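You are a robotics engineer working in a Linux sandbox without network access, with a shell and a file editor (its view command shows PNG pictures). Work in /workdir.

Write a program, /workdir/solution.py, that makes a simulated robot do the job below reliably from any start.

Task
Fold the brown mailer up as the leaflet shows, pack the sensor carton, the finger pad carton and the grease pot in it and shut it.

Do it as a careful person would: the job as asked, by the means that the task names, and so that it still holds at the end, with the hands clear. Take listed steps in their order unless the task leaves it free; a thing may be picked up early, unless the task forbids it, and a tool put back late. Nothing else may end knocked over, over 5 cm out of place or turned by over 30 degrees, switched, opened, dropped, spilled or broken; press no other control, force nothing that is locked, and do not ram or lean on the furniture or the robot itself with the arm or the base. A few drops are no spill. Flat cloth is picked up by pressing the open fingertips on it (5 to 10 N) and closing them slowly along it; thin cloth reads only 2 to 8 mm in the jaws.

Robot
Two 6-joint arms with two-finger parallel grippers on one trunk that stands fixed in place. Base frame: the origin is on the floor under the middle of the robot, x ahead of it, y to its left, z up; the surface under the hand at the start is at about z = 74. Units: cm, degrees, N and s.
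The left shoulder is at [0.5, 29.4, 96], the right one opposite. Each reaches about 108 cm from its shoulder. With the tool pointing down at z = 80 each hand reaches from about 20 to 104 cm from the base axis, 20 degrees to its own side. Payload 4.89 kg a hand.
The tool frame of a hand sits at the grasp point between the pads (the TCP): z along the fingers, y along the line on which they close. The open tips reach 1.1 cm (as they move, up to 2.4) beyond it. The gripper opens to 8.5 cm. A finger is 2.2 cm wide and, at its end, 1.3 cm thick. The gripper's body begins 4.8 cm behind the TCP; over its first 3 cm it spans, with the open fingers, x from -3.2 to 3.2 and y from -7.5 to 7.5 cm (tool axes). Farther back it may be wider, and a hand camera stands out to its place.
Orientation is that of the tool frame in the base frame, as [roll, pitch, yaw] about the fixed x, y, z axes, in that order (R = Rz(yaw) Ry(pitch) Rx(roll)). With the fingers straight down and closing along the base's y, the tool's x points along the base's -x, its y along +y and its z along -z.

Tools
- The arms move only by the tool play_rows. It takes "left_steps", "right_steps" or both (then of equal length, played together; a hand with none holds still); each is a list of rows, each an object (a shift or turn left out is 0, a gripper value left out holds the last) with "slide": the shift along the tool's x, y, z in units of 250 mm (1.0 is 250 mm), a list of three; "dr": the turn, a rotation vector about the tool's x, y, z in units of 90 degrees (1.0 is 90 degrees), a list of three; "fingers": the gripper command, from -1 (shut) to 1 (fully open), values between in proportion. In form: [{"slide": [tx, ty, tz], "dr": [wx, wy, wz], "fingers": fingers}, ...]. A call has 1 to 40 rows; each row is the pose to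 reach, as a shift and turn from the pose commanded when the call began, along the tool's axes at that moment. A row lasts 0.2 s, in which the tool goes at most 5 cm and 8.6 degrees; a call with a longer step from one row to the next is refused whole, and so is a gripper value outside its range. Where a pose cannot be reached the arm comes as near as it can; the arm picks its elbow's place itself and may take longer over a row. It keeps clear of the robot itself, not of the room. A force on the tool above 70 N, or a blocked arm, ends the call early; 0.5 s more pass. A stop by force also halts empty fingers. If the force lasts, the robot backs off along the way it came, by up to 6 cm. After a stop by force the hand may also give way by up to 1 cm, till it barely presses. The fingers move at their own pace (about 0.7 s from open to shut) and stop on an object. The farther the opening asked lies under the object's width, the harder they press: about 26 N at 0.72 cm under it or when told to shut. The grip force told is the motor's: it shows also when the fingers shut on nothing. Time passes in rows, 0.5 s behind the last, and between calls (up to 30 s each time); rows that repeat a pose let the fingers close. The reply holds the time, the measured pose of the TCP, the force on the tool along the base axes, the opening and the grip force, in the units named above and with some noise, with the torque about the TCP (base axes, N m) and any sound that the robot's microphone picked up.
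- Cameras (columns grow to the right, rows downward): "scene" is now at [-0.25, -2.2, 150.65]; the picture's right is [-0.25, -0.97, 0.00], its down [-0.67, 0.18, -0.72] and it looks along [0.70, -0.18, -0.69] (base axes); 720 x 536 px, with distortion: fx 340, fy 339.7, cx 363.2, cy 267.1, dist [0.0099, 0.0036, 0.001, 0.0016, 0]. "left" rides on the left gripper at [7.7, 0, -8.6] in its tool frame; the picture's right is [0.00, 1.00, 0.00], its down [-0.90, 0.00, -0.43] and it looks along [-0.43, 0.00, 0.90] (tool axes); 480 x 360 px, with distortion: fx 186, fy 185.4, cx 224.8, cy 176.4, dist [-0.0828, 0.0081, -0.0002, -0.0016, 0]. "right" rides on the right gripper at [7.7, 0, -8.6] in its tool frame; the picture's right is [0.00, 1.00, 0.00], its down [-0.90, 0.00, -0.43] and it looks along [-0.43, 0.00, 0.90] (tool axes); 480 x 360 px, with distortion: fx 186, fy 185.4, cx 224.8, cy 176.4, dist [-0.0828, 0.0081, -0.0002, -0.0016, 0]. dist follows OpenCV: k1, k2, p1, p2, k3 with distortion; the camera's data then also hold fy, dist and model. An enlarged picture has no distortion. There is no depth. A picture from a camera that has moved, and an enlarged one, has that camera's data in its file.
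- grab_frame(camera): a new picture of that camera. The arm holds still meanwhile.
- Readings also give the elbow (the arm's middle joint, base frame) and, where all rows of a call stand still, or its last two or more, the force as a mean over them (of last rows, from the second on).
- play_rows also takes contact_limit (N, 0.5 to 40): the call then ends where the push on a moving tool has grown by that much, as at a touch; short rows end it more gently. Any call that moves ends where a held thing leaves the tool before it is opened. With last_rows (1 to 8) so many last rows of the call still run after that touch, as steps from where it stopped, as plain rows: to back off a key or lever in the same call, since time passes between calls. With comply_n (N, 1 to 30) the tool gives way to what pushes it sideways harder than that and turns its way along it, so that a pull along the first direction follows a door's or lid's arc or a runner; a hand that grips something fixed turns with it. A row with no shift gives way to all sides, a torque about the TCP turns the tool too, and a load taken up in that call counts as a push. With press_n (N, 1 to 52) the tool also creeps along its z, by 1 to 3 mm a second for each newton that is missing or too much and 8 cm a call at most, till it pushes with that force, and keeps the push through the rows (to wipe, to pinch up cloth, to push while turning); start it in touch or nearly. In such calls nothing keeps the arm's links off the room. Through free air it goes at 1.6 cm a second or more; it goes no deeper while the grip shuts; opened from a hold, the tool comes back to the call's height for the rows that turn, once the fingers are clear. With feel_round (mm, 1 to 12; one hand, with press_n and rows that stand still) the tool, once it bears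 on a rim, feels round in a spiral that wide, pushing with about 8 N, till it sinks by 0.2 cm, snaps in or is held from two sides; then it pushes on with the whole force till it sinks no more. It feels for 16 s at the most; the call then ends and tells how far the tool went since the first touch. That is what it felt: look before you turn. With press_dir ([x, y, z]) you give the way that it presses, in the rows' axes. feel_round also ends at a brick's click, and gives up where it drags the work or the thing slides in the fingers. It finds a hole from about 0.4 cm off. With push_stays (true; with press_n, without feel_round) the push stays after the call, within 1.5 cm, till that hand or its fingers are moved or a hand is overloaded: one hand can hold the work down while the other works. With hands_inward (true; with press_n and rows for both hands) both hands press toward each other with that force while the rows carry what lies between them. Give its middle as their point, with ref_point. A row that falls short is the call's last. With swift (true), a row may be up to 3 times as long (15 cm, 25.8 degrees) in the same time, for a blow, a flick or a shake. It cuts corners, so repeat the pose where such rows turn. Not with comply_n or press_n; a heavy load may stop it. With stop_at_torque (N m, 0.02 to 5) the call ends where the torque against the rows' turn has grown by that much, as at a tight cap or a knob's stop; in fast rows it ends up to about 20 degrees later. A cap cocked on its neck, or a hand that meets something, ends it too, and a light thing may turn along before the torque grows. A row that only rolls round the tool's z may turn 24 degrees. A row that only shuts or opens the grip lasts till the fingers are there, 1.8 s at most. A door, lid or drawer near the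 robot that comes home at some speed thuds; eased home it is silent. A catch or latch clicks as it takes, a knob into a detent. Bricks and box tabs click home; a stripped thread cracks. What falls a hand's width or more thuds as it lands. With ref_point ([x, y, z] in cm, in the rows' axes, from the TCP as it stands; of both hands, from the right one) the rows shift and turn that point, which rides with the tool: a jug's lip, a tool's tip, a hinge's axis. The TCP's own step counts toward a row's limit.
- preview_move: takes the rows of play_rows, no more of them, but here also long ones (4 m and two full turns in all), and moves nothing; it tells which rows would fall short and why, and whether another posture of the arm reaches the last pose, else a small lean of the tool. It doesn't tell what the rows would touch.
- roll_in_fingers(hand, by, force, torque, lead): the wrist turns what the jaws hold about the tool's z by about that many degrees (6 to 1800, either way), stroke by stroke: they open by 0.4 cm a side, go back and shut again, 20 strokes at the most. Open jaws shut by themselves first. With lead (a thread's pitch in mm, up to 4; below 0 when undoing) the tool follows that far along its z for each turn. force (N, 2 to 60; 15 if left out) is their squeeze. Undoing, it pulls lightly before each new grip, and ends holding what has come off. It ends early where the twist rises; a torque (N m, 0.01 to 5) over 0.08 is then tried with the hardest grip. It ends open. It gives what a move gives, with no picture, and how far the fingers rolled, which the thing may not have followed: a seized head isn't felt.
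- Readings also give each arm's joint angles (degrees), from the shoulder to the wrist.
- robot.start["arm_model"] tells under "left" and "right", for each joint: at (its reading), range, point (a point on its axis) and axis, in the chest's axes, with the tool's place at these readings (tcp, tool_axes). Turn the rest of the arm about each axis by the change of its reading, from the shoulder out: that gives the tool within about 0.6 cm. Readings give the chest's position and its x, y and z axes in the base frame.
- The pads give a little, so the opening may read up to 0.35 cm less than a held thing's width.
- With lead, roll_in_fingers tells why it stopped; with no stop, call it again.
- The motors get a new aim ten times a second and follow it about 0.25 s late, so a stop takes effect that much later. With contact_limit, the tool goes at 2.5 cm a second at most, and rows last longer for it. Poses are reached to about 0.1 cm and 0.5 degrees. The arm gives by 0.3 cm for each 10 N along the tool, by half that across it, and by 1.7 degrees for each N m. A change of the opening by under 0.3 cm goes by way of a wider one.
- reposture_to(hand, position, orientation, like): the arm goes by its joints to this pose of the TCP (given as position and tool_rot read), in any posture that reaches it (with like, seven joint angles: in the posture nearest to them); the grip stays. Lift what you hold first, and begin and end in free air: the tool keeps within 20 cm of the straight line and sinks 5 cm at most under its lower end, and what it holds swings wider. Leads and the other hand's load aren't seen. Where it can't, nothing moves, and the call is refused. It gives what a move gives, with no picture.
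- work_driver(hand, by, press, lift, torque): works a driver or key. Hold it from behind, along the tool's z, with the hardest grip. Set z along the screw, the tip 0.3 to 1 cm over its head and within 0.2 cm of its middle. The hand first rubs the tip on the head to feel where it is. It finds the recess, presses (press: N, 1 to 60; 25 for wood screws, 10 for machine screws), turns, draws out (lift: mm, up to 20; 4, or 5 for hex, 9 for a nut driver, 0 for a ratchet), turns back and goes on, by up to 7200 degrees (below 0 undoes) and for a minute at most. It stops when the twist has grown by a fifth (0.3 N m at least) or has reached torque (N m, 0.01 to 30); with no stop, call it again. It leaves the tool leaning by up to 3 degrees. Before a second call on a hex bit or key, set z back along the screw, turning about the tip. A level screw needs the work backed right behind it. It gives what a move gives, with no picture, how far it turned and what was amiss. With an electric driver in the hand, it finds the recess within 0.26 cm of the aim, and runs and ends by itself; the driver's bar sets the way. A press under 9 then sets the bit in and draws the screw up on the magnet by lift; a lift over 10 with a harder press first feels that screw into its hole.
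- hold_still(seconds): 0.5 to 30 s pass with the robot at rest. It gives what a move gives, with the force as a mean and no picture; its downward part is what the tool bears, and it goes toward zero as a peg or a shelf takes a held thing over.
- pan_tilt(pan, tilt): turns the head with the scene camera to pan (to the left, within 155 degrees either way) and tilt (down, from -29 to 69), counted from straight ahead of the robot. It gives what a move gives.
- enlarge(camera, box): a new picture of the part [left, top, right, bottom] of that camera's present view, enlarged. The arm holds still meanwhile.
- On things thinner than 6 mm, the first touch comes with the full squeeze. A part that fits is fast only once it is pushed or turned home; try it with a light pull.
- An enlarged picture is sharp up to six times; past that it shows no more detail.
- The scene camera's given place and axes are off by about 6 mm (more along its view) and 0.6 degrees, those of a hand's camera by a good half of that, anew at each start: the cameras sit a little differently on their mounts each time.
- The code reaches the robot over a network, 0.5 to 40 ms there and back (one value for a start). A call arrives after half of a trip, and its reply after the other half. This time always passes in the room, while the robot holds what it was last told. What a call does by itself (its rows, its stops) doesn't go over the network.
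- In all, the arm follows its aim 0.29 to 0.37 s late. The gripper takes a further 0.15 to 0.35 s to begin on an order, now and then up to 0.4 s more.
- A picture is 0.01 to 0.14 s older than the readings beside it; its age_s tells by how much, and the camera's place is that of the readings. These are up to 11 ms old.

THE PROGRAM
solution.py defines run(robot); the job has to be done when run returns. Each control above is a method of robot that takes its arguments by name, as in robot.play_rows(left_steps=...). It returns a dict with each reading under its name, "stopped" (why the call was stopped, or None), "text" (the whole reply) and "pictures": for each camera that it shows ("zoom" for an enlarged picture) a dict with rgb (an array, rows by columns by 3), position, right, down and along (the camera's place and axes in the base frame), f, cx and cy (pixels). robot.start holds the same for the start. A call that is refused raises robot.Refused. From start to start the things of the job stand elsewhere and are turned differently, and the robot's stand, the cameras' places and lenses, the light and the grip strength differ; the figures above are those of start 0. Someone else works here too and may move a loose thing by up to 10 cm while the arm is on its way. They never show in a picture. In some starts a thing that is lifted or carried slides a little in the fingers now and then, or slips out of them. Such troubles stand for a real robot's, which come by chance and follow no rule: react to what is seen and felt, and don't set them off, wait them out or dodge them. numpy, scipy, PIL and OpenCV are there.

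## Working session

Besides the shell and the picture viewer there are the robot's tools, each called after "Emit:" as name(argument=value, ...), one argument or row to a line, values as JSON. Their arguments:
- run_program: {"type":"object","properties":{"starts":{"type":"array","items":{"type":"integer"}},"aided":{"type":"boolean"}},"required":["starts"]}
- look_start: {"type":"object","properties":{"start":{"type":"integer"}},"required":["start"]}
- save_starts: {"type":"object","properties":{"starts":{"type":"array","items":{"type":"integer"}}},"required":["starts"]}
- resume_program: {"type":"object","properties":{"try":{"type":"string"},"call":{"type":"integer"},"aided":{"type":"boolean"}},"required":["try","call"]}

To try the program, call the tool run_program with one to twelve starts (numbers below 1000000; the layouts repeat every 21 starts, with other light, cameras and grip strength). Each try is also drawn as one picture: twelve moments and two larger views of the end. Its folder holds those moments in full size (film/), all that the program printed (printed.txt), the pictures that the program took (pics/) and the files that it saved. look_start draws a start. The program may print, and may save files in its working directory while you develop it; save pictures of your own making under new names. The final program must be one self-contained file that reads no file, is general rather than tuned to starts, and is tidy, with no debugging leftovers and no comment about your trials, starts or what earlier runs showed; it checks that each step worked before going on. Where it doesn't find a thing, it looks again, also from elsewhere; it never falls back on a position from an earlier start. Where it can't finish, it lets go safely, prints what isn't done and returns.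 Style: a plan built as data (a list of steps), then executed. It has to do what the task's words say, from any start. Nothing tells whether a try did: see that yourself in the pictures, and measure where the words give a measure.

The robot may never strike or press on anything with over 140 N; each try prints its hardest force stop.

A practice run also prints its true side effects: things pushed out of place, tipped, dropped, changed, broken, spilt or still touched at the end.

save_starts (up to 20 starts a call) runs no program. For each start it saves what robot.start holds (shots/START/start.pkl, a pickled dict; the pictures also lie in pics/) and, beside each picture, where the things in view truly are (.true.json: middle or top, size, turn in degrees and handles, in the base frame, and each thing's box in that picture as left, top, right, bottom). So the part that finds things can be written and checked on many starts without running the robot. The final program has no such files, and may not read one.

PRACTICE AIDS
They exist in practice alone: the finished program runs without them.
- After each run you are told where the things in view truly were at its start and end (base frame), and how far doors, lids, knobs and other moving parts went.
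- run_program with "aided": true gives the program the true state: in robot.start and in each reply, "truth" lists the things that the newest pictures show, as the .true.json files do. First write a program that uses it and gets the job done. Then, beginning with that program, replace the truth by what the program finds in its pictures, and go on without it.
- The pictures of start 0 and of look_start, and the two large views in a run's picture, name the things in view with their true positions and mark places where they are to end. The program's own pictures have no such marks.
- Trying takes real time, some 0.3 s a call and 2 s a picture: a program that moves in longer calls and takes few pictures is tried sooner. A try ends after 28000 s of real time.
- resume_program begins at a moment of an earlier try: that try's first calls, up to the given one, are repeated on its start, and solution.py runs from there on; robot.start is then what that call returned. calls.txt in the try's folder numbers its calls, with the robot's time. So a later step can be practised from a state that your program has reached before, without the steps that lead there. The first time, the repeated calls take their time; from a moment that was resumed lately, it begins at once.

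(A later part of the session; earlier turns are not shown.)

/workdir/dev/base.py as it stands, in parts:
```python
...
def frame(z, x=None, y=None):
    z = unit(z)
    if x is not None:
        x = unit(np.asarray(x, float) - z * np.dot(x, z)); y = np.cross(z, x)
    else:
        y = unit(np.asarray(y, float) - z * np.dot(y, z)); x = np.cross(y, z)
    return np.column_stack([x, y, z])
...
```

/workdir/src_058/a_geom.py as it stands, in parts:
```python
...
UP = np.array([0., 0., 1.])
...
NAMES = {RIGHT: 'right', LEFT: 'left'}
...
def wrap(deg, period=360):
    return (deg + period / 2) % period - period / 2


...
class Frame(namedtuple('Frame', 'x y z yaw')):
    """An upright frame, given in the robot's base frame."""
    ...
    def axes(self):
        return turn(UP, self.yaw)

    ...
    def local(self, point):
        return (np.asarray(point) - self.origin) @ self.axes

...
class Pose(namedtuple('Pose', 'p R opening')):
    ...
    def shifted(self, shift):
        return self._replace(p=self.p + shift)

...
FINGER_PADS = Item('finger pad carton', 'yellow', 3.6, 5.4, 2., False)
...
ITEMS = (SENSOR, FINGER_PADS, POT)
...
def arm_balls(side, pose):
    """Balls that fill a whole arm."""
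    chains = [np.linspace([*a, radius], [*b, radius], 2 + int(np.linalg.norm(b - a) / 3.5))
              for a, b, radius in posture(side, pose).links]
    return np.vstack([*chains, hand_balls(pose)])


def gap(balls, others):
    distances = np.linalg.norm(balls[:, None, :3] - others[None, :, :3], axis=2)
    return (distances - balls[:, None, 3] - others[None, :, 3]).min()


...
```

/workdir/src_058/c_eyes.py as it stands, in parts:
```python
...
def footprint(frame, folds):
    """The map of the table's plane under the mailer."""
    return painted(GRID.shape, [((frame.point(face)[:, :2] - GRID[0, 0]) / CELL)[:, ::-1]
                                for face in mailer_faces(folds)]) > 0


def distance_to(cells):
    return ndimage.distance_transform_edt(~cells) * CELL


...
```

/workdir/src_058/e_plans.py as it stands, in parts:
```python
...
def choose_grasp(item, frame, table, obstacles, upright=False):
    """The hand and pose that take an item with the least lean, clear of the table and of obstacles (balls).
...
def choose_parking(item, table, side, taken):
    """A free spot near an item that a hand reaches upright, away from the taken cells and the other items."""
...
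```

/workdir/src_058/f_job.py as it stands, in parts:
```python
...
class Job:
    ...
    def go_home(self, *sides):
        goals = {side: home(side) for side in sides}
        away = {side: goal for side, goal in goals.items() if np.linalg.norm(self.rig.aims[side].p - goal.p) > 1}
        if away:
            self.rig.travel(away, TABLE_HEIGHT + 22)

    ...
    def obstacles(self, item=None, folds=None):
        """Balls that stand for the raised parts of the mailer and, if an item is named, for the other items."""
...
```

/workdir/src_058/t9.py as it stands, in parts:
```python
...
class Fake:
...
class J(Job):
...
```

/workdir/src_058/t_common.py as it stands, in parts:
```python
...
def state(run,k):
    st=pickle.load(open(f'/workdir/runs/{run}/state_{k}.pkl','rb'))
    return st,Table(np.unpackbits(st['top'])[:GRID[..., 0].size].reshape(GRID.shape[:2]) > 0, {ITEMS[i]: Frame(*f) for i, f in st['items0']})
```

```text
truly, at the end (base frame, cm): brown mailer middle [45.5, 28.0, 74.1], turned -75.0 degrees; sensor carton middle [47.3, 22.9, 75.3], turned 104.0 degrees; brown mailer inside top [45.9, 28.1, 74.2], turned -75.0 degrees; grease pot middle [46.0, 28.5, 75.4], turned -155.0 degrees; brown mailer left wall top middle [43.2, 36.5, 79.3], turned to 90.9 degrees (shut 90.0, open 0.0); brown mailer left lid wing middle [43.2, 35.9, 77.3], turned to 89.5 degrees (shut 90.0, open 0.0); brown mailer left outer wall middle [43.2, 36.7, 76.7], turned to 89.5 degrees (shut 90.0, open 0.0); brown mailer left inner wall middle [43.3, 36.3, 76.8], turned to 88.3 degrees (shut 90.0, open 0.0); brown mailer left front ear middle [40.4, 35.8, 76.6], turned to 89.4 degrees (shut 90.0, open 0.0); brown mailer lid middle [45.5, 28.0, 79.2], turned to 89.7 degrees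 (shut 90.0, open 0.0); brown mailer back wall middle [50.4, 29.3, 76.7], turned to 91.5 degrees (shut 90.0, open 0.0); brown mailer tuck flap middle [40.7, 26.7, 76.8], turned to 89.9 degrees (shut 90.0, open 0.0); brown mailer front wall middle [40.5, 26.6, 76.7], turned to 89.0 degrees (shut 90.0, open 0.0); brown mailer right wall top middle [47.8, 19.4, 79.3], turned to 89.2 degrees (shut 90.0, open 0.0); brown mailer right lid wing middle [47.5, 19.9, 77.3], turned to 88.8 degrees (shut 90.0, open 0.0); brown mailer right inner wall middle [47.7, 19.7, 76.8], turned to 90.0 degrees (shut 90.0, open 0.0)
truly, parts that move: brown mailer right lid wing turns from 90 (shut) to 0 (open) degrees: 0 at the start, 0 to 144.2 on the way, 88.8 at the end; brown mailer right inner wall turns from 90 (shut) to 0 (open) degrees: -0 at the start, -49.2 to 105.3 on the way, 90 at the end; brown mailer right back ear turns from 90 (shut) to 0 (open) degrees: 0 at the start, -75.6 to 156.3 on the way, 89.5 at the end; brown mailer left inner wall turns from 90 (shut) to 0 (open) degrees: -0 at the start, -41.4 to 103.4 on the way, 88.3 at the end; brown mailer right wall top turns from 90 (shut) to 0 (open) degrees: -0 at the start, -0 to 100.4 on the way, 89.2 at the end; brown mailer left wall top turns from 90 (shut) to 0 (open) degrees: -0 at the start, -0 to 108.6 on the way, 90.9 at the end; brown mailer left lid wing turns from 90 (shut) to 0 (open) degrees: 0 at the start, 0 to 151 on the way, 89.5 at the end; brown mailer left back ear turns from 90 (shut) to 0 (open) degrees: 0 at the start, -42.4 to 149 on the way, 89.5 at the end
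The mailer is folded, packed and shut.

start 287: the program ran to its end; ended at 1226 s after 502 calls; force stops 2, the hardest at 70 N; side effects: none; picture: runs/059_start287/film.png
truly, at the start (base frame, cm): brown mailer middle [50.6, 44.7, 74.1], turned -107.0 degrees; sensor carton middle [64.1, 62.1, 75.1], turned 71.0 degrees; brown mailer inside top [50.9, 44.6, 74.2], turned -107.0 degrees; finger pad carton middle [40.8, 73.7, 75.0], turned 44.0 degrees; grease pot middle [60.9, 19.1, 75.2], turned 0.0 degrees; brown mailer front wall middle [43.2, 47.0, 74.1], turned to 0.0 degrees (shut 90.0, open 0.0); brown mailer left front ear middle [46.6, 57.5, 74.1], turned to -0.0 degrees (shut 90.0, open 0.0); brown mailer right front ear middle [40.1, 36.4, 74.1], turned to -0.0 degrees (shut 90.0, open 0.0); brown mailer left outer wall middle [54.0, 55.9, 74.1], turned to 0.0 degrees (shut 90.0, open 0.0); brown mailer left wall top middle [54.8, 58.6, 74.1], turned to -0.0 degrees (shut 90.0, open 0.0); brown mailer right outer wall middle [47.1, 33.5, 74.1], turned to -0.0 degrees (shut 90.0, open 0.0); brown mailer left inner wall middle [55.6, 61.3, 74.1], turned to -0.0 degrees (shut 90.0, open 0.0); brown mailer back wall middle [57.9, 42.5, 74.1], turned to 0.0 degrees (shut 90.0, open 0.0); brown mailer right wall top middle [46.3, 30.8, 74.1], turned to -0.0 degrees (shut 90.0, open 0.0); brown mailer right inner wall middle [45.5, 28.2, 74.1], turned to -0.0 degrees (shut 90.0, open 0.0); brown mailer left back ear middle [61.0, 53.1, 74.1], turned to 0.0 degrees (shut 90.0, open 0.0)
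truly, at the end (base frame, cm): brown mailer middle [46.1, 29.0, 74.1], turned -69.0 degrees; brown mailer left wall top middle [42.8, 37.2, 79.3], turned to 96.1 degrees (shut 90.0, open 0.0); brown mailer left lid wing middle [43.0, 36.5, 77.2], turned to 91.7 degrees (shut 90.0, open 0.0); brown mailer left outer wall middle [42.8, 37.4, 76.7], turned to 89.5 degrees (shut 90.0, open 0.0); brown mailer left inner wall middle [43.0, 37.0, 76.7], turned to 83.1 degrees (shut 90.0, open 0.0); brown mailer lid middle [46.1, 28.9, 79.1], turned to 90.3 degrees (shut 90.0, open 0.0); brown mailer back wall middle [50.8, 30.8, 76.7], turned to 91.5 degrees (shut 90.0, open 0.0); brown mailer tuck flap middle [41.5, 27.2, 76.7], turned to 89.2 degrees (shut 90.0, open 0.0); brown mailer front wall middle [41.3, 27.1, 76.7], turned to 88.1 degrees (shut 90.0, open 0.0); brown mailer right wall top middle [49.3, 20.7, 79.3], turned to 90.7 degrees (shut 90.0, open 0.0); brown mailer right lid wing middle [49.0, 21.2, 77.2], turned to 88.8 degrees (shut 90.0, open 0.0); brown mailer right inner wall middle [49.2, 21.0, 76.8], turned to 88.5 degrees (shut 90.0, open 0.0); brown mailer right outer wall middle [49.4, 20.5, 76.7], turned to 89.5 degrees (shut 90.0, open 0.0); mailer leaflet middle [84.5, 36.3, 87.3], turned -99.0 degrees
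truly, parts that move: brown mailer front wall turns from 90 (shut) to 0 (open) degrees: 0 at the start, 0 to 158.7 on the way, 88.1 at the end; brown mailer left front ear turns from 90 (shut) to 0 (open) degrees: -0 at the start, -63.8 to 158.9 on the way, 89.4 at the end; brown mailer right front ear turns from 90 (shut) to 0 (open) degrees: -0 at the start, -63.8 to 161.9 on the way, 89.4 at the end; brown mailer left outer wall turns from 90 (shut) to 0 (open) degrees: 0 at the start, -0.3 to 90 on the way, 89.5 at the end; brown mailer left wall top turns from 90 (shut) to 0 (open) degrees: -0 at the start, -0 to 115.3 on the way, 96.1 at the end; brown mailer right outer wall turns from 90 (shut) to 0 (open) degrees: -0 at the start, -0.3 to 90.4 on the way, 89.5 at the end; brown mailer left inner wall turns from 90 (shut) to 0 (open) degrees: -0 at the start, -53.6 to 105.2 on the way, 83.1 at the end; brown mailer back wall turns from 90 (shut) to 0 (open) degrees: 0 at the start, 0 to 161.8 on the way, 91.5 at the end
Trying to raise the front wall: stopped in row 3 (left hand): the force on the tool passed its limit at 70 N (the readings are from after the stop); the commanded pose is now the measured one.
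Trying to lock the right side wall: stopped in row 3 (left hand): the force on the tool passed its limit at 70 N (the readings are from after the stop); the commanded pose is now the measured one.
The finger pad carton has slipped from the fingers.
The grease pot has slipped from the fingers.
The mailer is folded, packed and shut.

start 291: the program ran to its end; ended at 1199 s after 472 calls; force stops 0; side effects: none; picture: runs/059_start291/film.png
truly, at the start (base frame, cm): brown mailer middle [83.6, -2.5, 74.1], turned 146.0 degrees; sensor carton middle [93.1, 19.0, 75.1], turned -34.0 degrees; brown mailer inside top [83.3, -2.8, 74.2], turned 146.0 degrees; finger pad carton middle [103.2, 8.5, 75.0], turned 62.0 degrees; grease pot middle [68.8, -31.4, 75.2], turned -62.0 degrees; brown mailer tuck flap middle [71.0, -21.2, 74.1], turned to -0.0 degrees (shut 90.0, open 0.0); brown mailer lid middle [75.0, -15.2, 74.1], turned to -0.0 degrees (shut 90.0, open 0.0); brown mailer right lid wing middle [66.5, -9.6, 74.1], turned to 0.0 degrees (shut 90.0, open 0.0); brown mailer left lid wing middle [83.4, -21.0, 74.1], turned to 0.0 degrees (shut 90.0, open 0.0); brown mailer right inner wall middle [69.2, 7.1, 74.1], turned to -0.0 degrees (shut 90.0, open 0.0); brown mailer right wall top middle [71.5, 5.6, 74.1], turned to -0.0 degrees (shut 90.0, open 0.0); brown mailer back wall middle [79.3, -8.9, 74.1], turned to -0.0 degrees (shut 90.0, open 0.0); brown mailer right back ear middle [70.2, -2.6, 74.1], turned to 0.0 degrees (shut 90.0, open 0.0); brown mailer right outer wall middle [73.9, 4.0, 74.1], turned to -0.0 degrees (shut 90.0, open 0.0); brown mailer left back ear middle [88.5, -14.9, 74.1], turned to 0.0 degrees (shut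 90.0, open 0.0); brown mailer right front ear middle [78.6, 9.9, 74.1], turned to -0.0 degrees (shut 90.0, open 0.0)
truly, at the end (base frame, cm): brown mailer middle [63.5, -21.3, 74.1], turned -102.0 degrees; brown mailer right wall top middle [61.7, -30.0, 79.3], turned to 89.0 degrees (shut 90.0, open 0.0); brown mailer right outer wall middle [61.7, -30.2, 76.7], turned to 89.5 degrees (shut 90.0, open 0.0); brown mailer right lid wing middle [61.7, -29.4, 77.3], turned to 88.8 degrees (shut 90.0, open 0.0); brown mailer right inner wall middle [61.8, -29.7, 76.8], turned to 90.2 degrees (shut 90.0, open 0.0); brown mailer lid middle [63.5, -21.3, 79.2], turned to 89.7 degrees (shut 90.0, open 0.0); brown mailer tuck flap middle [58.7, -20.3, 76.8], turned to 89.8 degrees (shut 90.0, open 0.0); brown mailer front wall middle [58.4, -20.2, 76.7], turned to 87.7 degrees (shut 90.0, open 0.0); shallow arm cover middle [77.1, 62.9, 76.3], turned -135.0 degrees; brown mailer back wall middle [68.5, -22.3, 76.7], turned to 91.5 degrees (shut 90.0, open 0.0)
truly, parts that move: brown mailer tuck flap turns from 90 (shut) to 0 (open) degrees: -0 at the start, -3.9 to 139.5 on the way, 89.8 at the end; brown mailer lid turns from 90 (shut) to 0 (open) degrees: -0 at the start, -71.5 to 90 on the way, 89.7 at the end; brown mailer right lid wing turns from 90 (shut) to 0 (open) degrees: 0 at the start, 0 to 148.2 on the way, 88.8 at the end; brown mailer left lid wing turns from 90 (shut) to 0 (open) degrees: 0 at the start, 0 to 150.7 on the way, 89.2 at the end; brown mailer right inner wall turns from 90 (shut) to 0 (open) degrees: -0 at the start, -44.4 to 94.9 on the way, 90.2 at the end; brown mailer right wall top turns from 90 (shut) to 0 (open) degrees: -0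 at the start, -0 to 110.5 on the way, 89 at the end; brown mailer back wall turns from 90 (shut) to 0 (open) degrees: -0 at the start, -0 to 161.3 on the way, 91.5 at the end; brown mailer right back ear turns from 90 (shut) to 0 (open) degrees: 0 at the start, -40.5 to 149.6 on the way, 89.5 at the end
The mailer is folded, packed and shut.
```

```bash
cd /workdir; ./sec 059_start272 14 99 200 | cut -c1-4200; echo; for r in 059_start272 059_start276 059_start287; do ./sec $r 11 12 110 | cut -c1-620; echo; done; ./sec 059_start287 5 6 110 | cut -c1-700
```

```text
339 at [-31.3 23.1] lF[-0 -0 -1]|#342 sight f left 0.93 (82.7 1.3 6.1) e[-0.22 0.03 -1]|345 gripped 3.59|#346 JUMP finger pad carton [82.7, 1.3, 75.0] [58.5, -11.3, 75.0] [ 46. -18. 83.] [ 47. -50. 104.]|#346 stop: row 17 (left hand): the held thing left the tool; the commanded |SLIP finger pad carton|#349 sight f left 0.00 None |#351 sight f scene 0.97 (58.4 -11.4 50.1) e[-0.14 -0.10 0]|351 at [-13.3 1.8]|#353 sight f left 0.94 (58.3 -11.2 49.5) e[-0.16 0.14 -0]|356 gripped 5.42|TROUBLE there is no way to move the finger pad carton ['pack:1758', 'put_in:1777', 'park:1451']|356 failed|360 found 0.84 e[-0.18 0.18 -0.4]|361 found 0.84 e[-0.18 0.18 -0.4]|362 at [-13.6 1.8]|#365 sight f left 0.95 (58.3 -11.0 49.8) e[-0.10 0.19 1]|#367 sight f left 0.88 (58.2 -11.2 49.5) e[-0.25 0.04 1]|#369 sight f left 0.96 (58.3 -11.0 48.7) e[-0.12 0.22 -0]|#371 sight f left 0.88 (58.1 -11.1 50.0) e[-0.27 0.07 1]|#373 sight f left 0.95 (58.3 -11.0 49.4) e[-0.12 0.20 0]|#375 sight f left 0.89 (58.1 -11.1 49.8) e[-0.27 0.07 1]|#377 sight f left 0.96 (58.2 -11.0 49.4) e[-0.15 0.19 0]|#379 sight f left 0.90 (58.1 -11.1 49.2) e[-0.27 0.05 0]|#381 sight f left 0.96 (58.3 -11.1 49.3) e[-0.12 0.13 0]|#383 sight f left 0.87 (58.2 -11.2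 50.5) e[-0.25 0.04 1]|#385 sight f left 0.95 (58.3 -11.0 49.2) e[-0.12 0.19 0]|#387 sight f left 0.88 (58.1 -11.1 50.2) e[-0.25 0.09 1]|TROUBLE the finger pad carton could not be gripped ['pack:1758', 'put_in:1777', 'park:1440', 'pick:1402']|387 failed|391 found 0.84 e[-0.18 0.18 -0.4]|392 found 0.84 e[-0.18 0.18 -0.5]|393 at [-13.6 1.6]|#396 sight f left 0.94 (58.3 -11.0 49.9) e[-0.12 0.17 1]|399 gripped 5.42 lF[-1 -1 1]|TROUBLE there is no way to move the finger pad carton ['pack:1758', 'put_in:1777', 'park:1451']|399 failed|403 found 0.84 e[-0.18 0.18 -0.4]|404 found 0.84 e[-0.18 0.18 -0.5]|405 at [-13.7 1.7]|#408 sight f left 0.95 (58.2 -11.0 49.8) e[-0.15 0.08 -0]|411 gripped 5.43|TROUBLE there is no way to move the finger pad carton ['pack:1758', 'put_in:1777', 'park:1451']|411 failed|414 end|

259 held 0.94 0.17 lF[2 1 22]|261 V RIW=-18 ROW=86 RWT=84|266 astride rF[-4 2 1] RIW=65 ROW=89 RWT=98|#267 stop: row 3 (left hand): the force on the tool passed its limit at 70 |TROUBLE stopped in row 3 (left hand): the force on the tool passed its limit at 70 N (the readings are from af|267 failed rF[3 1 2] lF[-0 -1 1] RIW=69 RWT=96 e[-0.05 0.12 -0.3]|273 found 0.56 rF[-0 0 0] RIW=35 ROW=51 RWT=68 TF=22 e[-0.24 0.02 -0.2]|274 found 0.75 55 e[-0.34 -0.10 0.0]|279 held 0.93 0.17 lF[-1 0 22]|281 V ROW=78|286 astride rF[-6 -1 0] RIW=66 ROW=89 RWT=98|#287 stop: row 7 (right hand): the held thing left the tool; the co

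264 held 0.94 0.10 lF[1 0 24]|266 V RIW=2 ROW=84 RWT=70|271 astride rF[-3 -1 -0] RBE=89 RIW=69 ROW=89 RWT=95|#272 stop: row 3 (left hand): the force on the tool passed its limit at 70 |TROUBLE stopped in row 3 (left hand): the force on the tool passed its limit at 70 N (the readings are from af|272 failed rF[2 -0 2] lF[-1 -1 2] RIW=78 RWT=89|277 found 0.61 rF[0 -0 -0] lF[1 1 1] RBE=87 RIW=38 ROW=51 RWT=57 TF=21 e[0.04 0.27 0.0]|278 found 0.66 53 e[-0.18 0.02 0.3]|283 held 0.95 0.13 lF[2 -2 22]|285 V lF[2 1 22] ROW=81|290 astride RBE=89 RIW=72 ROW=89 RWT=92|291 shut o0.63 rF[-6 -1 -1] RIW=103 RWT=77|292 down o0.63

244 held 0.96 0.20 lF[1 2 22]|246 V RBE=90 ROW=90 RWT=77|251 astride rF[-4 0 -0] RFE=89 RIW=65 RWT=98|#252 stop: row 3 (left hand): the force on the tool passed its limit at 70 |TROUBLE stopped in row 3 (left hand): the force on the tool passed its limit at 70 N (the readings are from af|252 failed rF[3 -0 1] lF[-1 -0 4] RIW=70 RWT=95|257 found 0.68 rF[-1 0 0] lF[0 1 -0] e[0.07 0.33 0.2]|258 found 0.62 51 e[-0.10 0.15 0.2]|263 held 0.98 0.19 lF[2 0 21] RBE=87|265 V RIW=34 ROW=78 RWT=64|270 astride rF[-3 0 1] RBE=89 RIW=66 ROW=89 RWT=98|271 shut o0.65 rF[-8 -0 -0] lF[4 -1 22] RIW=103 RWT=77|272 down o0.65 rF[-4 -5

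78 held 0.98 0.21 rF[-1 1 42] BW=91 L=-34 RBE=-42| feel 0.08/0 0.03/-0 -0.02/2| bite 9.0|84 42 -0.07 0.2 FW=7| bite 7.7|88 42 -0.07 2.0 lF[-0 -3 -0] FW=45 e[-0.07 0.25 -0.8]|#91 stop: row 3 (left hand): the force on the tool passed its limit at 70 |TROUBLE stopped in row 3 (left hand): the force on the tool passed its limit at 70 N (the readings are from af|91 failed rF[-2 -0 3] lF[-0 2 2] FW=19|95 found 0.79 rF[-0 1 0] lF[-1 -0 -0] TF=20 e[-0.06 0.06 0.0]|96 found 0.98 17 e[-0.06 0.05 0.0]|103 held 0.97 0.22 rF[1 2 42]| feel 0.06/-1 0.08/0 0.06/-1 -0.03/0 0.02/2| bite 9.1|111 42 -0.43 2.2 FW=51|114 50 lF[-0 -3 -2]|116 over lF[-0 -3 4] FW=159 LFE=-64 RFE=-64|120 found 0.97 88 rF[-1 -1 0] lF[
```

```bash
cd /workdir; for b in 046 047 050 053 054 055 056 057 058 059; do echo "$b: $(ls -d runs/${b}_* 2>/dev/null | wc -l) runs: $(grep -h 'passed its limit' runs/${b}_*/log.txt 2>/dev/null | grep TROUBLE | sed -E "s/.*row ([0-9]+) \((l|r).*\['([a-z_]+):[0-9]+', '([a-z_]+).*/\3.\4.\2\1/" | cut -c1-60 | tr '\n' ' ')"; done; for d in src_046 src_050 src_053 src_055 src_057; do echo $d; grep -A3 -E "closing = " $d/f_job.py | head -4; grep -E "hold_down\(-side, floor_holder" $d/f_job.py; done 2>&1 | cut -c1-150
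```

```text
046: 12 runs: 
047: 12 runs: lock_side_wall.move.l3 recover.withdraw.l7 shut_lid.square_front.l17 lock_side_wall.move.l3 recover.withdraw.l7 
050: 12 runs: raise_front_wall.crease_flap.r6 
053: 12 runs: 
054: 12 runs: 
055: 12 runs: 
056: 8 runs: 
057: 12 runs: raise_front_wall.crease_flap.l5 lock_side_wall.roll_side_wall.l2 
058: 12 runs: lock_side_wall.roll_side_wall.r6 raise_front_wall.move.l20 
059: 12 runs: lock_side_wall.roll_side_wall.l3 lock_side_wall.roll_side_wall.l3 raise_front_wall.crease_flap.l3 lock_side_wall.roll_side_wall.l3 
src_046
            closing = [astride_wall(side, 1.3, 0, 1.6), astride_wall(side, 1.6, 0, 1.1), round_wall(side, 1.9, .7),
                       round_wall(side, 2.2, 0.)]
            self.move(side, closing, .15, hold=3)
            show(self, f'shut o{rig.pose(side).opening:.2f}')  #D
        self.hold_down(-side, floor_holder(-side), 8, preload=(side * 4, 0, 0))
        self.hold_down(-side, floor_holder(-side), 8, 22.)
src_050
        closing = [astride_wall(side, 1.3, 0, 1.6), astride_wall(side, 1.6, 0, 1.1), round_wall(side, 1.9, .7),
                   round_wall(side, 2.2, 0.)]
        self.move(side, closing, .15, hold=3)
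        show(self, f'shut o{rig.pose(side).opening:.2f}')  #D
        self.hold_down(-side, floor_holder(-side), 8, preload=(side * 4, 0, 0))
                self.hold_down(-side, floor_holder(-side), 8, 22.)
src_053
        closing = [astride_wall(side, 1.3, 0, 1.6), astride_wall(side, 1.6, 0, 1.1), round_wall(side, 1.9, .7),
                   round_wall(side, 2.2, 0.)]
        self.move(side, closing, .15, hold=3)
        show(self, f'shut o{rig.pose(side).opening:.2f}')  #D
        self.hold_down(-side, floor_holder(-side), 8, preload=(side * 4, 0, 0))
                self.hold_down(-side, floor_holder(-side), 8, 22.)
src_055
        closing = [astride_wall(side, 1.3, 0, 1.6), astride_wall(side, 1.6, 0, 1.1), round_wall(side, 1.9, .7),
                   round_wall(side, 2.2, 0.)]
        self.move(side, closing, .15, hold=3)
        show(self, f'shut o{rig.pose(side).opening:.2f}')  #D
        self.hold_down(-side, floor_holder(-side), 8, preload=(side * 4, 0, 0))
                self.hold_down(-side, floor_holder(-side), 8, 22.)
src_057
        closing = [astride_wall(side, 1.3, 0, 1.6), astride_wall(side, 1.6, 0, 1.1), round_wall(side, 1.9, .7),
                   round_wall(side, 2.2, 0.)]
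        self.move(side, closing, .15, hold=3)
        show(self, f'shut o{rig.pose(side).opening:.2f}')  #D
        self.hold_down(-side, floor_holder(-side), 8, preload=(side * 4, 0, 0))
                self.hold_down(-side, floor_holder(-side), 8, 22.)
```

```bash
cd /workdir; for f in a_geom b_poses d_rig f_job; do diff src_055/$f.py src_057/$f.py; done | cut -c1-150 | head -90; grep -hE '^#?[0-9]+ [0-9]+s astride' -A2 runs/05[3-9]_*/log.txt | grep -c 'left the tool'; grep -hE '[0-9]+s astride' runs/05[3-9]_*/log.txt | wc -l
```

```text
156c156
<         return self.pose(side).opening > 2.5
---
>         return self.pose(side).opening > 1.4
31,32c31
<         self.near, self.folds, self.attempt = RIGHT, {}, 0
<         self.grasps = {}
---
>         self.near, self.folds, self.grasps = RIGHT, {}, {}
299c298
<         """Takes an item in the fingers; gives the hand, or None if no hand can take it."""
---
>         """Takes an item in the fingers, even one that lies on its side; gives the hand, or None if none reaches it."""
307c306
<             if side != watching or np.linalg.norm(rig.aims[side].p - above.p) > 3:
---
>             if side != watching or len(stepped(rig.aims[side], [above], 3., 45.)) > 1:
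314,315c313,315
<                     show(self, f'gripped {rig.pose(side).opening:.2f}')  #D
<                     if rig.pose(side).opening > item.width - .6:
---
>                     grip = rig.pose(side).opening
>                     show(self, f'gripped {grip:.2f}')  #D
>                     if grip > item.width - .6 or abs(grip - item.height) < .4:
653c653
<         """Rolls a side wall in till its tab is heard to click."""
---
>         """Rolls a side wall in till its tab clicks. A tab may also ease home unheard; then the wall stays upright."""
660,662c660
<         if not rig.clicked:
<             raise Trouble("the side wall's tab did not click home")
<         self.folds.update({f'{NAMES[side]} wall top': 90, f'{NAMES[side]} inner wall': 90})
---
>         self.folds.update({f'{NAMES[side]} {name}': 90 for name in SIDE_WALL_SPRUNG})
663a662,665
>         if not rig.clicked:
>             self.find_mailer()
>             if self.has_sprung(side):
>                 raise Trouble("the side wall's tab does not hold")
684c686
<         for _ in range(3 * TRIES):
---
>         for tolerance in (1.5, 1.5, 1.5, 2., 2.5, 3., 3.5, 4., 4.):
687c689
<             if math.dist(place[:2], (u, .4)) < 1.5:
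---
>             if math.dist(place[:2], (u, .4)) < tolerance:
67
182
```

```bash
cd /workdir; python3 - <<'EOF'
import glob,re
import numpy as np
rows=[]
for f in sorted(glob.glob('runs/05[0-9]_*/log.txt')):
    st={}; L=open(f).read().split('\n'); side=None
    for i,l in enumerate(L):
        for k,v in re.findall(r' ([A-Z]+)=(-?\d+)',l): st[k]=int(v)
        for k,v in re.findall(r' ([lr]F|e)\[([^]]*)\]',l): st[k]=[float(x) for x in v.split()]
        if l.startswith('== 9'): side='L'
        if l.startswith('== 11'): side='R'
        if ' astride' in l:
            nx=' '.join(L[i+1:i+3]); s=1 if side=='R' else -1
            rows.append((f[5:17],side,'passed its' in nx,st.get(side+'IW'),st.get(side+'WT'),st[side.lower()+'F'][0]*s,st[side.lower()+'F'][2],st['e'][0]*s,st['e'][1]))
A=np.array([r[2:] for r in rows],float)
print(len(rows)); 
for r in rows:
    if r[2]: print(r)
np.set_printoptions(precision=2,suppress=True)
for q in (5,25,50,75,95): print(q,np.percentile(A[A[:,0]==0][:,1:],q,axis=0))
EOF
```

```text
204
('057_start259', 'R', True, 64, 99, -5.0, 0.0, -0.25, 0.25)
('058_start264', 'L', True, 70, 95, 0.0, 0.0, -0.03, 0.07)
('059_start272', 'R', True, 65, 98, -4.0, 1.0, -0.26, 0.05)
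('059_start276', 'R', True, 69, 95, -3.0, -0.0, -0.15, 0.07)
('059_start287', 'R', True, 65, 98, -4.0, -0.0, -0.09, 0.21)
5 [62.   87.9  -3.   -1.   -0.31 -0.01]
25 [65.   93.   -1.    0.   -0.2   0.11]
50 [67.   96.    0.    0.   -0.12  0.22]
75 [70.   98.   -0.    0.   -0.04  0.3 ]
95 [ 91.   100.     1.     1.     0.07   0.4 ]
```

```bash
cd /workdir; grep -ohE 'passed its limit at [0-9]+' runs/*/printed.txt runs/*/log.txt 2>/dev/null | sort | uniq -c | sort -k6n | tr '\n' ';'; echo; sed -n 264,269p runs/059_start272/calls.txt; python3 - <<'EOF'
import glob,re
import numpy as np
rows=[]
for f in sorted(glob.glob('runs/05[0-9]_*/log.txt')):
    st={}; L=open(f).read().split('\n'); side=None
    for i,l in enumerate(L):
        for k,v in re.findall(r' ([A-Z]+)=(-?\d+)',l): st[k]=int(v)
        for k,v in re.findall(r' ([lr]F|e)\[([^]]*)\]',l): st[k]=[float(x) for x in v.split()]
        if l.startswith('== 9'): side='L'
        if l.startswith('== 11'): side='R'
        if ' astride' in l:
            nx=' '.join(L[i+1:i+3]); s=1 if side=='R' else -1
            rows.append((f[5:17],side,'passed its' in nx,st.get(side+'IW'),st.get(side+'WT'),st[side.lower()+'F'][0]*s,st['e'][0]*s,st['e'][1], re.sub(r'#\d+ +(\d+s )?','',nx)[:75]))
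for sd in 'LR':
    R=[r for r in rows if r[1]==sd]; print(sd,len(R),np.percentile([r[5] for r in R],[5,25,50,75,95]),np.percentile([r[6] for r in R],[5,50,95]))
for r in rows:
    if r[5]<=-3: print(*r)
EOF
```

```text
     47 passed its limit at 70;      3 passed its limit at 78;      3 passed its limit at 81;
264 669.0 s play_rows
265 670.3 s play_rows
266 671.4 s play_rows
267 672.4 s play_rows
268 675.2 s play_rows
269 676.9 s play_rows
L 110 [-3.  0. -0.  0.  1.] [-0.2955 -0.09    0.08  ]
R 94 [-4.35 -1.   -0.   -0.    1.  ] [-0.31  -0.15   0.007]
050_start176 R False 63 100 -3.0 -0.27 0.27 shut o0.66 rF[-8 -1 -1] lF[2 0 24] RIW=100 RWT=81 down o0.66 rF[-5 -4 15] l
050_start182 R False 63 100 -3.0 -0.17 0.13 stop: row 6 (right hand): the held thing left the tool; the commanded  shut
050_start188 R False 64 99 -4.0 -0.14 0.12 shut o0.64 rF[-3 -2 -6] lF[1 -1 23] RIW=106 RWT=75 down o0.64 rF[1 -5 16] l
053_start184 L False 66 98 -7.0 -0.39 0.27 shut o0.65 rF[-4 0 23] lF[7 -0 -3] LIW=105 LWT=76 e[0.03 0.14 0.3] down o0.
054_start210 L False 67 97 -4.0 -0.21 0.35 shut o0.63 LIW=104 LWT=76 e[0.01 0.16 0.6] down o0.63 rF[-2 4 21] lF[3 -3 5
054_start216 L False 70 94 -3.0 -0.29 0.33 shut o0.65 rF[-3 -0 21] lF[6 -1 -0] LIW=94 LWT=87 e[0.18 0.18 0.2] down o0.
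054_start217 L False 64 99 -3.0 -0.08 0.3 shut o0.64 rF[-3 -1 21] lF[4 -1 -6] LIW=101 LWT=79 down o0.64 lF[2 -6 14]
054_start221 L False 73 93 -4.0 -0.06 0.28 shut o0.65 rF[-5 -0 22] lF[10 -1 -2] LIW=103 LWT=78 down o0.65 lF[5 -5 11]
054_start224 L False 64 99 -3.0 -0.24 0.23 shut o0.63 rF[-3 0 21] lF[4 -1 -7] LIW=106 LWT=74 e[-0.06 0.15 0.2] down o0
054_start224 R False 62 100 -3.0 -0.23 0.28 shut o0.62 rF[-7 -1 -1] lF[4 1 23] RIW=105 RWT=75 e[0.00 0.13 -0.3] down o0
055_start227 R False 65 98 -3.0 0.02 0.09 shut o0.64 rF[-5 -0 -2] lF[3 -0 23] RIW=103 RWT=78 down o0.64 rF[-2 -6 10] 
056_start249 R False 68 96 -5.0 -0.31 0.24 shut o0.60 rF[-7 -2 -2] lF[2 1 23] RIW=105 RWT=76 down o0.60 rF[-4 -7 14]
057_start258 L False 65 98 -3.0 -0.15 0.08 shut o0.67 rF[-3 0 23] lF[7 -1 -3] LIW=106 LWT=74 down o0.67 rF[-4 1 20] lF
057_start259 R True 64 99 -5.0 -0.25 0.25 stop: row 2 (left hand): the force on the tool passed its limit at 70  TROU
057_start259 R False 71 94 -3.0 -0.29 -0.01 shut o0.66 rF[-6 -1 -9] lF[3 0 22] RIW=106 RWT=74 e[-0.07 -0.08 -0.4] down 
059_start272 R True 65 98 -4.0 -0.26 0.05 stop: row 3 (left hand): the force on the tool passed its limit at 70  TROU
059_start272 R False 66 98 -6.0 -0.34 -0.1 stop: row 7 (right hand): the held thing left the tool; the commanded  shut
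059_start273 R False 69 95 -3.0 -0.41 0.29 shut o0.61 rF[-9 -2 -0] lF[5 -0 23] RIW=106 RWT=74 e[-0.21 0.18 -0.2] down 
059_start274 R False 67 97 -8.0 -0.31 0.18 shut o0.65 lF[4 -0 22] RIW=103 RWT=77 e[-0.02 0.19 -0.2] down o0.65 rF[-6 -
059_start276 R True 69 95 -3.0 -0.15 0.07 stop: row 3 (left hand): the force on the tool passed its limit at 70  TROU
059_start277 R False 64 99 -4.0 -0.16 0.34 shut o0.62 rF[-7 -1 -7] lF[3 1 23] RIW=105 RWT=75 down o0.62 rF[-4 -7 10]
059_start279 R False 74 92 -6.0 -0.29 0.26 shut o0.64 rF[-9 -1 -1] lF[4 -1 23] RIW=105 RWT=76 e[-0.09 0.20 -0.2] down 
059_start284 L False 67 97 -3.0 -0.11 0.1 shut o0.64 rF[-6 -1 22] lF[9 1 -3] LIW=103 LWT=77 down o0.64 lF[4 -9 17]
059_start287 R True 65 98 -4.0 -0.09 0.21 stop: row 3 (left hand): the force on the tool passed its limit at 70  TROU
059_start287 R False 66 98 -3.0 -0.1 0.15 shut o0.65 rF[-8 -0 -0] lF[4 -1 22] RIW=103 RWT=77 down o0.65 rF[-4 -5 11] 
```

```bash
cd /workdir; cat > src/t36.py <<'EOF'
exec(open('/workdir/src/t9.py').read().split('import traceback')[0])
st,table=state('059_start272',14); table.items={ITEMS[i]:Frame(*f) for i,f in st['items']}
fake=Fake(20); job=J(fake); fake.items={}; job.go_home(*NAMES); job.frame=Frame(*st['frame']); job.table=table; job.folds=st['folds']; job.near=st['near']
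item=FINGER_PADS
for xy in ((58.3,-11.2,49.5),(58.3,-11.0,49.8),(58.2,-11.2,49.5)):
    f=table.items[item]=Frame(*xy[:2],74.,xy[2]); print('at',job.frame.local(f.origin).round(1),wrap(f.yaw-job.frame.yaw,180))
    side,pose=choose_grasp(item,f,table,job.obstacles(item)); pose=pose._replace(opening=0.)
    print(side,job.frame.local(pose.tip).round(1),(job.frame.axes.T@pose.R).round(2).tolist())
    spot=np.append(choose_parking(item,table,side,distance_to(footprint(job.frame,job.folds))<4),74.); print('spot',job.frame.local(spot).round(1))
    card=job.obstacles()
    for h in (0,2,4,8,12):
        p=pose.shifted(UP*h); print('  ',h,round(gap(arm_balls(side,p),card),2),round(gap(np.array([[*p.tip+UP*2.6,3.4]]),card),2),end='')
    print()
EOF
./ot t36.py; python3 - <<'EOF'
import glob,re
import numpy as np
rows=[]
for f in sorted(glob.glob('/workdir/runs/05[0-9]_*/log.txt')):
    st={}; L=open(f).read().split('\n'); side=None
    for i,l in enumerate(L):
        for k,v in re.findall(r' ([lr]F|e)\[([^]]*)\]',l): st[k]=[float(x) for x in v.split()]
        if l.startswith('== 9'): side='L'
        if l.startswith('== 11'): side='R'
        if ' astride' in l: e0=st['e'][0]
        if ' shut o' in l: s=1 if side=='R' else -1; rows.append((s,st[side.lower()+'F'][0]*s,e0*s,'click' in ' '.join(L[i-2:i+5])))
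A=np.array(rows,float)
for s in (1,-1): print(s,np.percentile(A[A[:,0]==s][:,1],[5,25,50,75,95]))
print(np.polyfit(A[:,2],A[:,1],1))
for lo,hi in ((-20,-7),(-7,-4),(-4,-1),(-1,20)): m=(A[:,1]>lo)&(A[:,1]<=hi); print(lo,hi,m.sum(),A[m,3].mean().round(2))
EOF
```

```text
at [-13.5   1.7   0. ] -27.698564715793367
-1 [-13.4   1.6   0.6] [[-0.77, 0.46, 0.44], [0.4, 0.89, -0.23], [-0.5, 0.0, -0.87]]
spot [-22.6   7.    0. ]
   0 0.26 1.07   2 -0.56 0.59   4 -1.14 1.01   8 1.37 3.54   12 4.51 5.87
at [-13.7   1.6   0. ] -27.398564715793384
-1 [-13.7   1.7   0.6] [[-0.69, -0.68, 0.25], [-0.64, 0.74, 0.23], [-0.34, -0.0, -0.94]]
spot [-22.6   7.    0. ]
   0 0.04 1.36   2 1.22 0.92   4 2.98 1.34   8 4.81 3.59   12 7.04 5.89
at [-13.5   1.6   0. ] -27.698564715793367
-1 [-13.3   1.5   0.6] [[-0.77, 0.46, 0.44], [0.4, 0.89, -0.23], [-0.5, 0.0, -0.87]]
spot [-22.6   7.    0. ]
   0 0.23 1.03   2 -0.6 0.56   4 -1.09 0.99   8 1.44 3.62   12 4.55 5.94
1 [-8. -6. -4. -3. -0.]
-1 [-7. -4. -3. -1.  3.]
[14.53126672 -1.63493835]
-20 -7 26 0.96
-7 -4 77 0.97
-4 -1 65 0.92
-1 20 31 0.74
```

```bash
cd /workdir/src; cat sub.py 2>/dev/null | head -12; cat ../sub.py 2>/dev/null | head; grep -nE '^def |^class |^GRID|^CELL' c_eyes.py; sed -n '/^def footprint/,/^def [a-z_]*(/p;/^def on_grid/,/^def [a-z_]*(/p;/^def distance_to/,/^def [a-z_]*(/p' c_eyes.py; sed -n '/^def find_item/,$p' c_eyes.py
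```

```text
def sub(p, *pairs):
    p='/workdir/src/'+p; s=open(p).read()
    for a,b in zip(pairs[::2],pairs[1::2]):
        assert s.count(a)==1,(s.count(a),a); s=s.replace(a,b)
    open(p,'w').write(s)
4:CELL = .5
5:GRID = np.stack(np.meshgrid(np.arange(10, 135, CELL), np.arange(-110, 110, CELL), indexing='ij'), -1)
8:def on_grid(values, points):
14:def sample(image, pixels):
19:def painted(shape, polygons):
26:def slopes_of(image):
31:class View:
114:def fit_outline(views, images, model, guess, spread, reaches=(1.5, 1., .6, .4, .3, .3)):
150:def search_mailer(views, folds, centre, radius, spin):
170:def fit_mailer(views, frame, folds, loose=(), **options):
185:def crease_evidence(view, frame, folds, crease, angle):
202:def footprint(frame, folds):
208:def distance_to(cells):
212:def against_table(view, bare, height):
220:def card_map(view, bare, frame):
226:def card_cover(view, card, frame, folds):
232:def near_sides(votes, frame):
250:def map_table(views, frame):
268:def item_images(view, item, bare, height):
283:def find_item(view, item, bare, height, region):
def on_grid(values, points):
    """Reads a map of the table's plane at points."""
    index = (np.asarray(points)[..., :2] - GRID[0, 0]) / CELL
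    return ndimage.map_coordinates(values, np.moveaxis(index, -1, 0), order=1, mode='nearest')


def sample(image, pixels):
def footprint(frame, folds):
    """The map of the table's plane under the mailer."""
    return painted(GRID.shape, [((frame.point(face)[:, :2] - GRID[0, 0]) / CELL)[:, ::-1]
                                for face in mailer_faces(folds)]) > 0


def distance_to(cells):
def distance_to(cells):
    return ndimage.distance_transform_edt(~cells) * CELL


def against_table(view, bare, height):
def find_item(view, item, bare, height, region):
    """Looks for an item in a region of the map; gives how well it fits, from 0 to 1, and its frame."""
    colour, bodies = item_images(view, item, bare, height)
    blobs = cv2.GaussianBlur(sample(colour, view.plane(height + item.height / 2)), (0, 0), 1.8 / CELL)
    peaks = (blobs == ndimage.maximum_filter(blobs, 9)) & (blobs > .04) & region
    faces, found = item.faces(), (0., None)
    corners = np.array([face[0] for face in faces[1:]])
    corners = np.vstack([corners, corners + UP * item.height])
    steps = np.arange(-9, 9.1, .2)

    def model(values):
        return [Frame(*values[:2], height, values[2]).point(face) for face in faces], {}

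    for (x, y), body in itertools.product(GRID[peaks][np.argsort(-blobs[peaks])[:6]], bodies):
        centre = np.array([x, y, height + item.height / 2])
        pixel, scale = view.project(centre), view.scale(centre)
        window = pixel + np.stack(np.meshgrid(steps, steps), -1) * scale
        shows, clear, tinted = (sample(image, window) > .5 for image in (body, view.clear, colour))
        shows = ndimage.binary_closing(shows, np.ones((4, 4))) & (ndimage.distance_transform_edt(~tinted) < 17)
        labels = ndimage.label(shows)[0]
        blob = np.isin(labels, labels[30:61, 30:61][tinted[30:61, 30:61]]) & (labels > 0)
        weights = np.where(clear, 1., .3) * np.where(tinted, 1.5, np.where(blob, .6, 1.))

        def match(frame):
            """The overlap of the blob with the item's silhouette."""
            hull = cv2.convexHull(((view.project(frame.point(corners)) - pixel) / scale * 5 + 45).astype(np.float32))
            inside = painted(blob.shape, [hull[:, 0]]) > 0
            return weights[inside & blob].sum() / weights[inside | blob].sum()

        best = Frame(x, y, height, 0.)
        for step in (1.2, .6, .3):
            trials = itertools.product((-step, 0, step), (-step, 0, step), range(0, 1 if item.round else 180, 15))
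            best = max((Frame(best.x + dx, best.y + dy, height, yaw) for dx, dy, yaw in trials), key=match)
        values, _ = fit_outline([view], [body], model, [best.x, best.y, best.yaw], [1, 1, 15], (.6, .4, .3))
        refined = Frame(*values[:2], height, values[2])
        best = refined if match(refined) > match(best) - .05 else best
        found = max(found, (match(best), best), key=lambda each: each[0])
    return found
```

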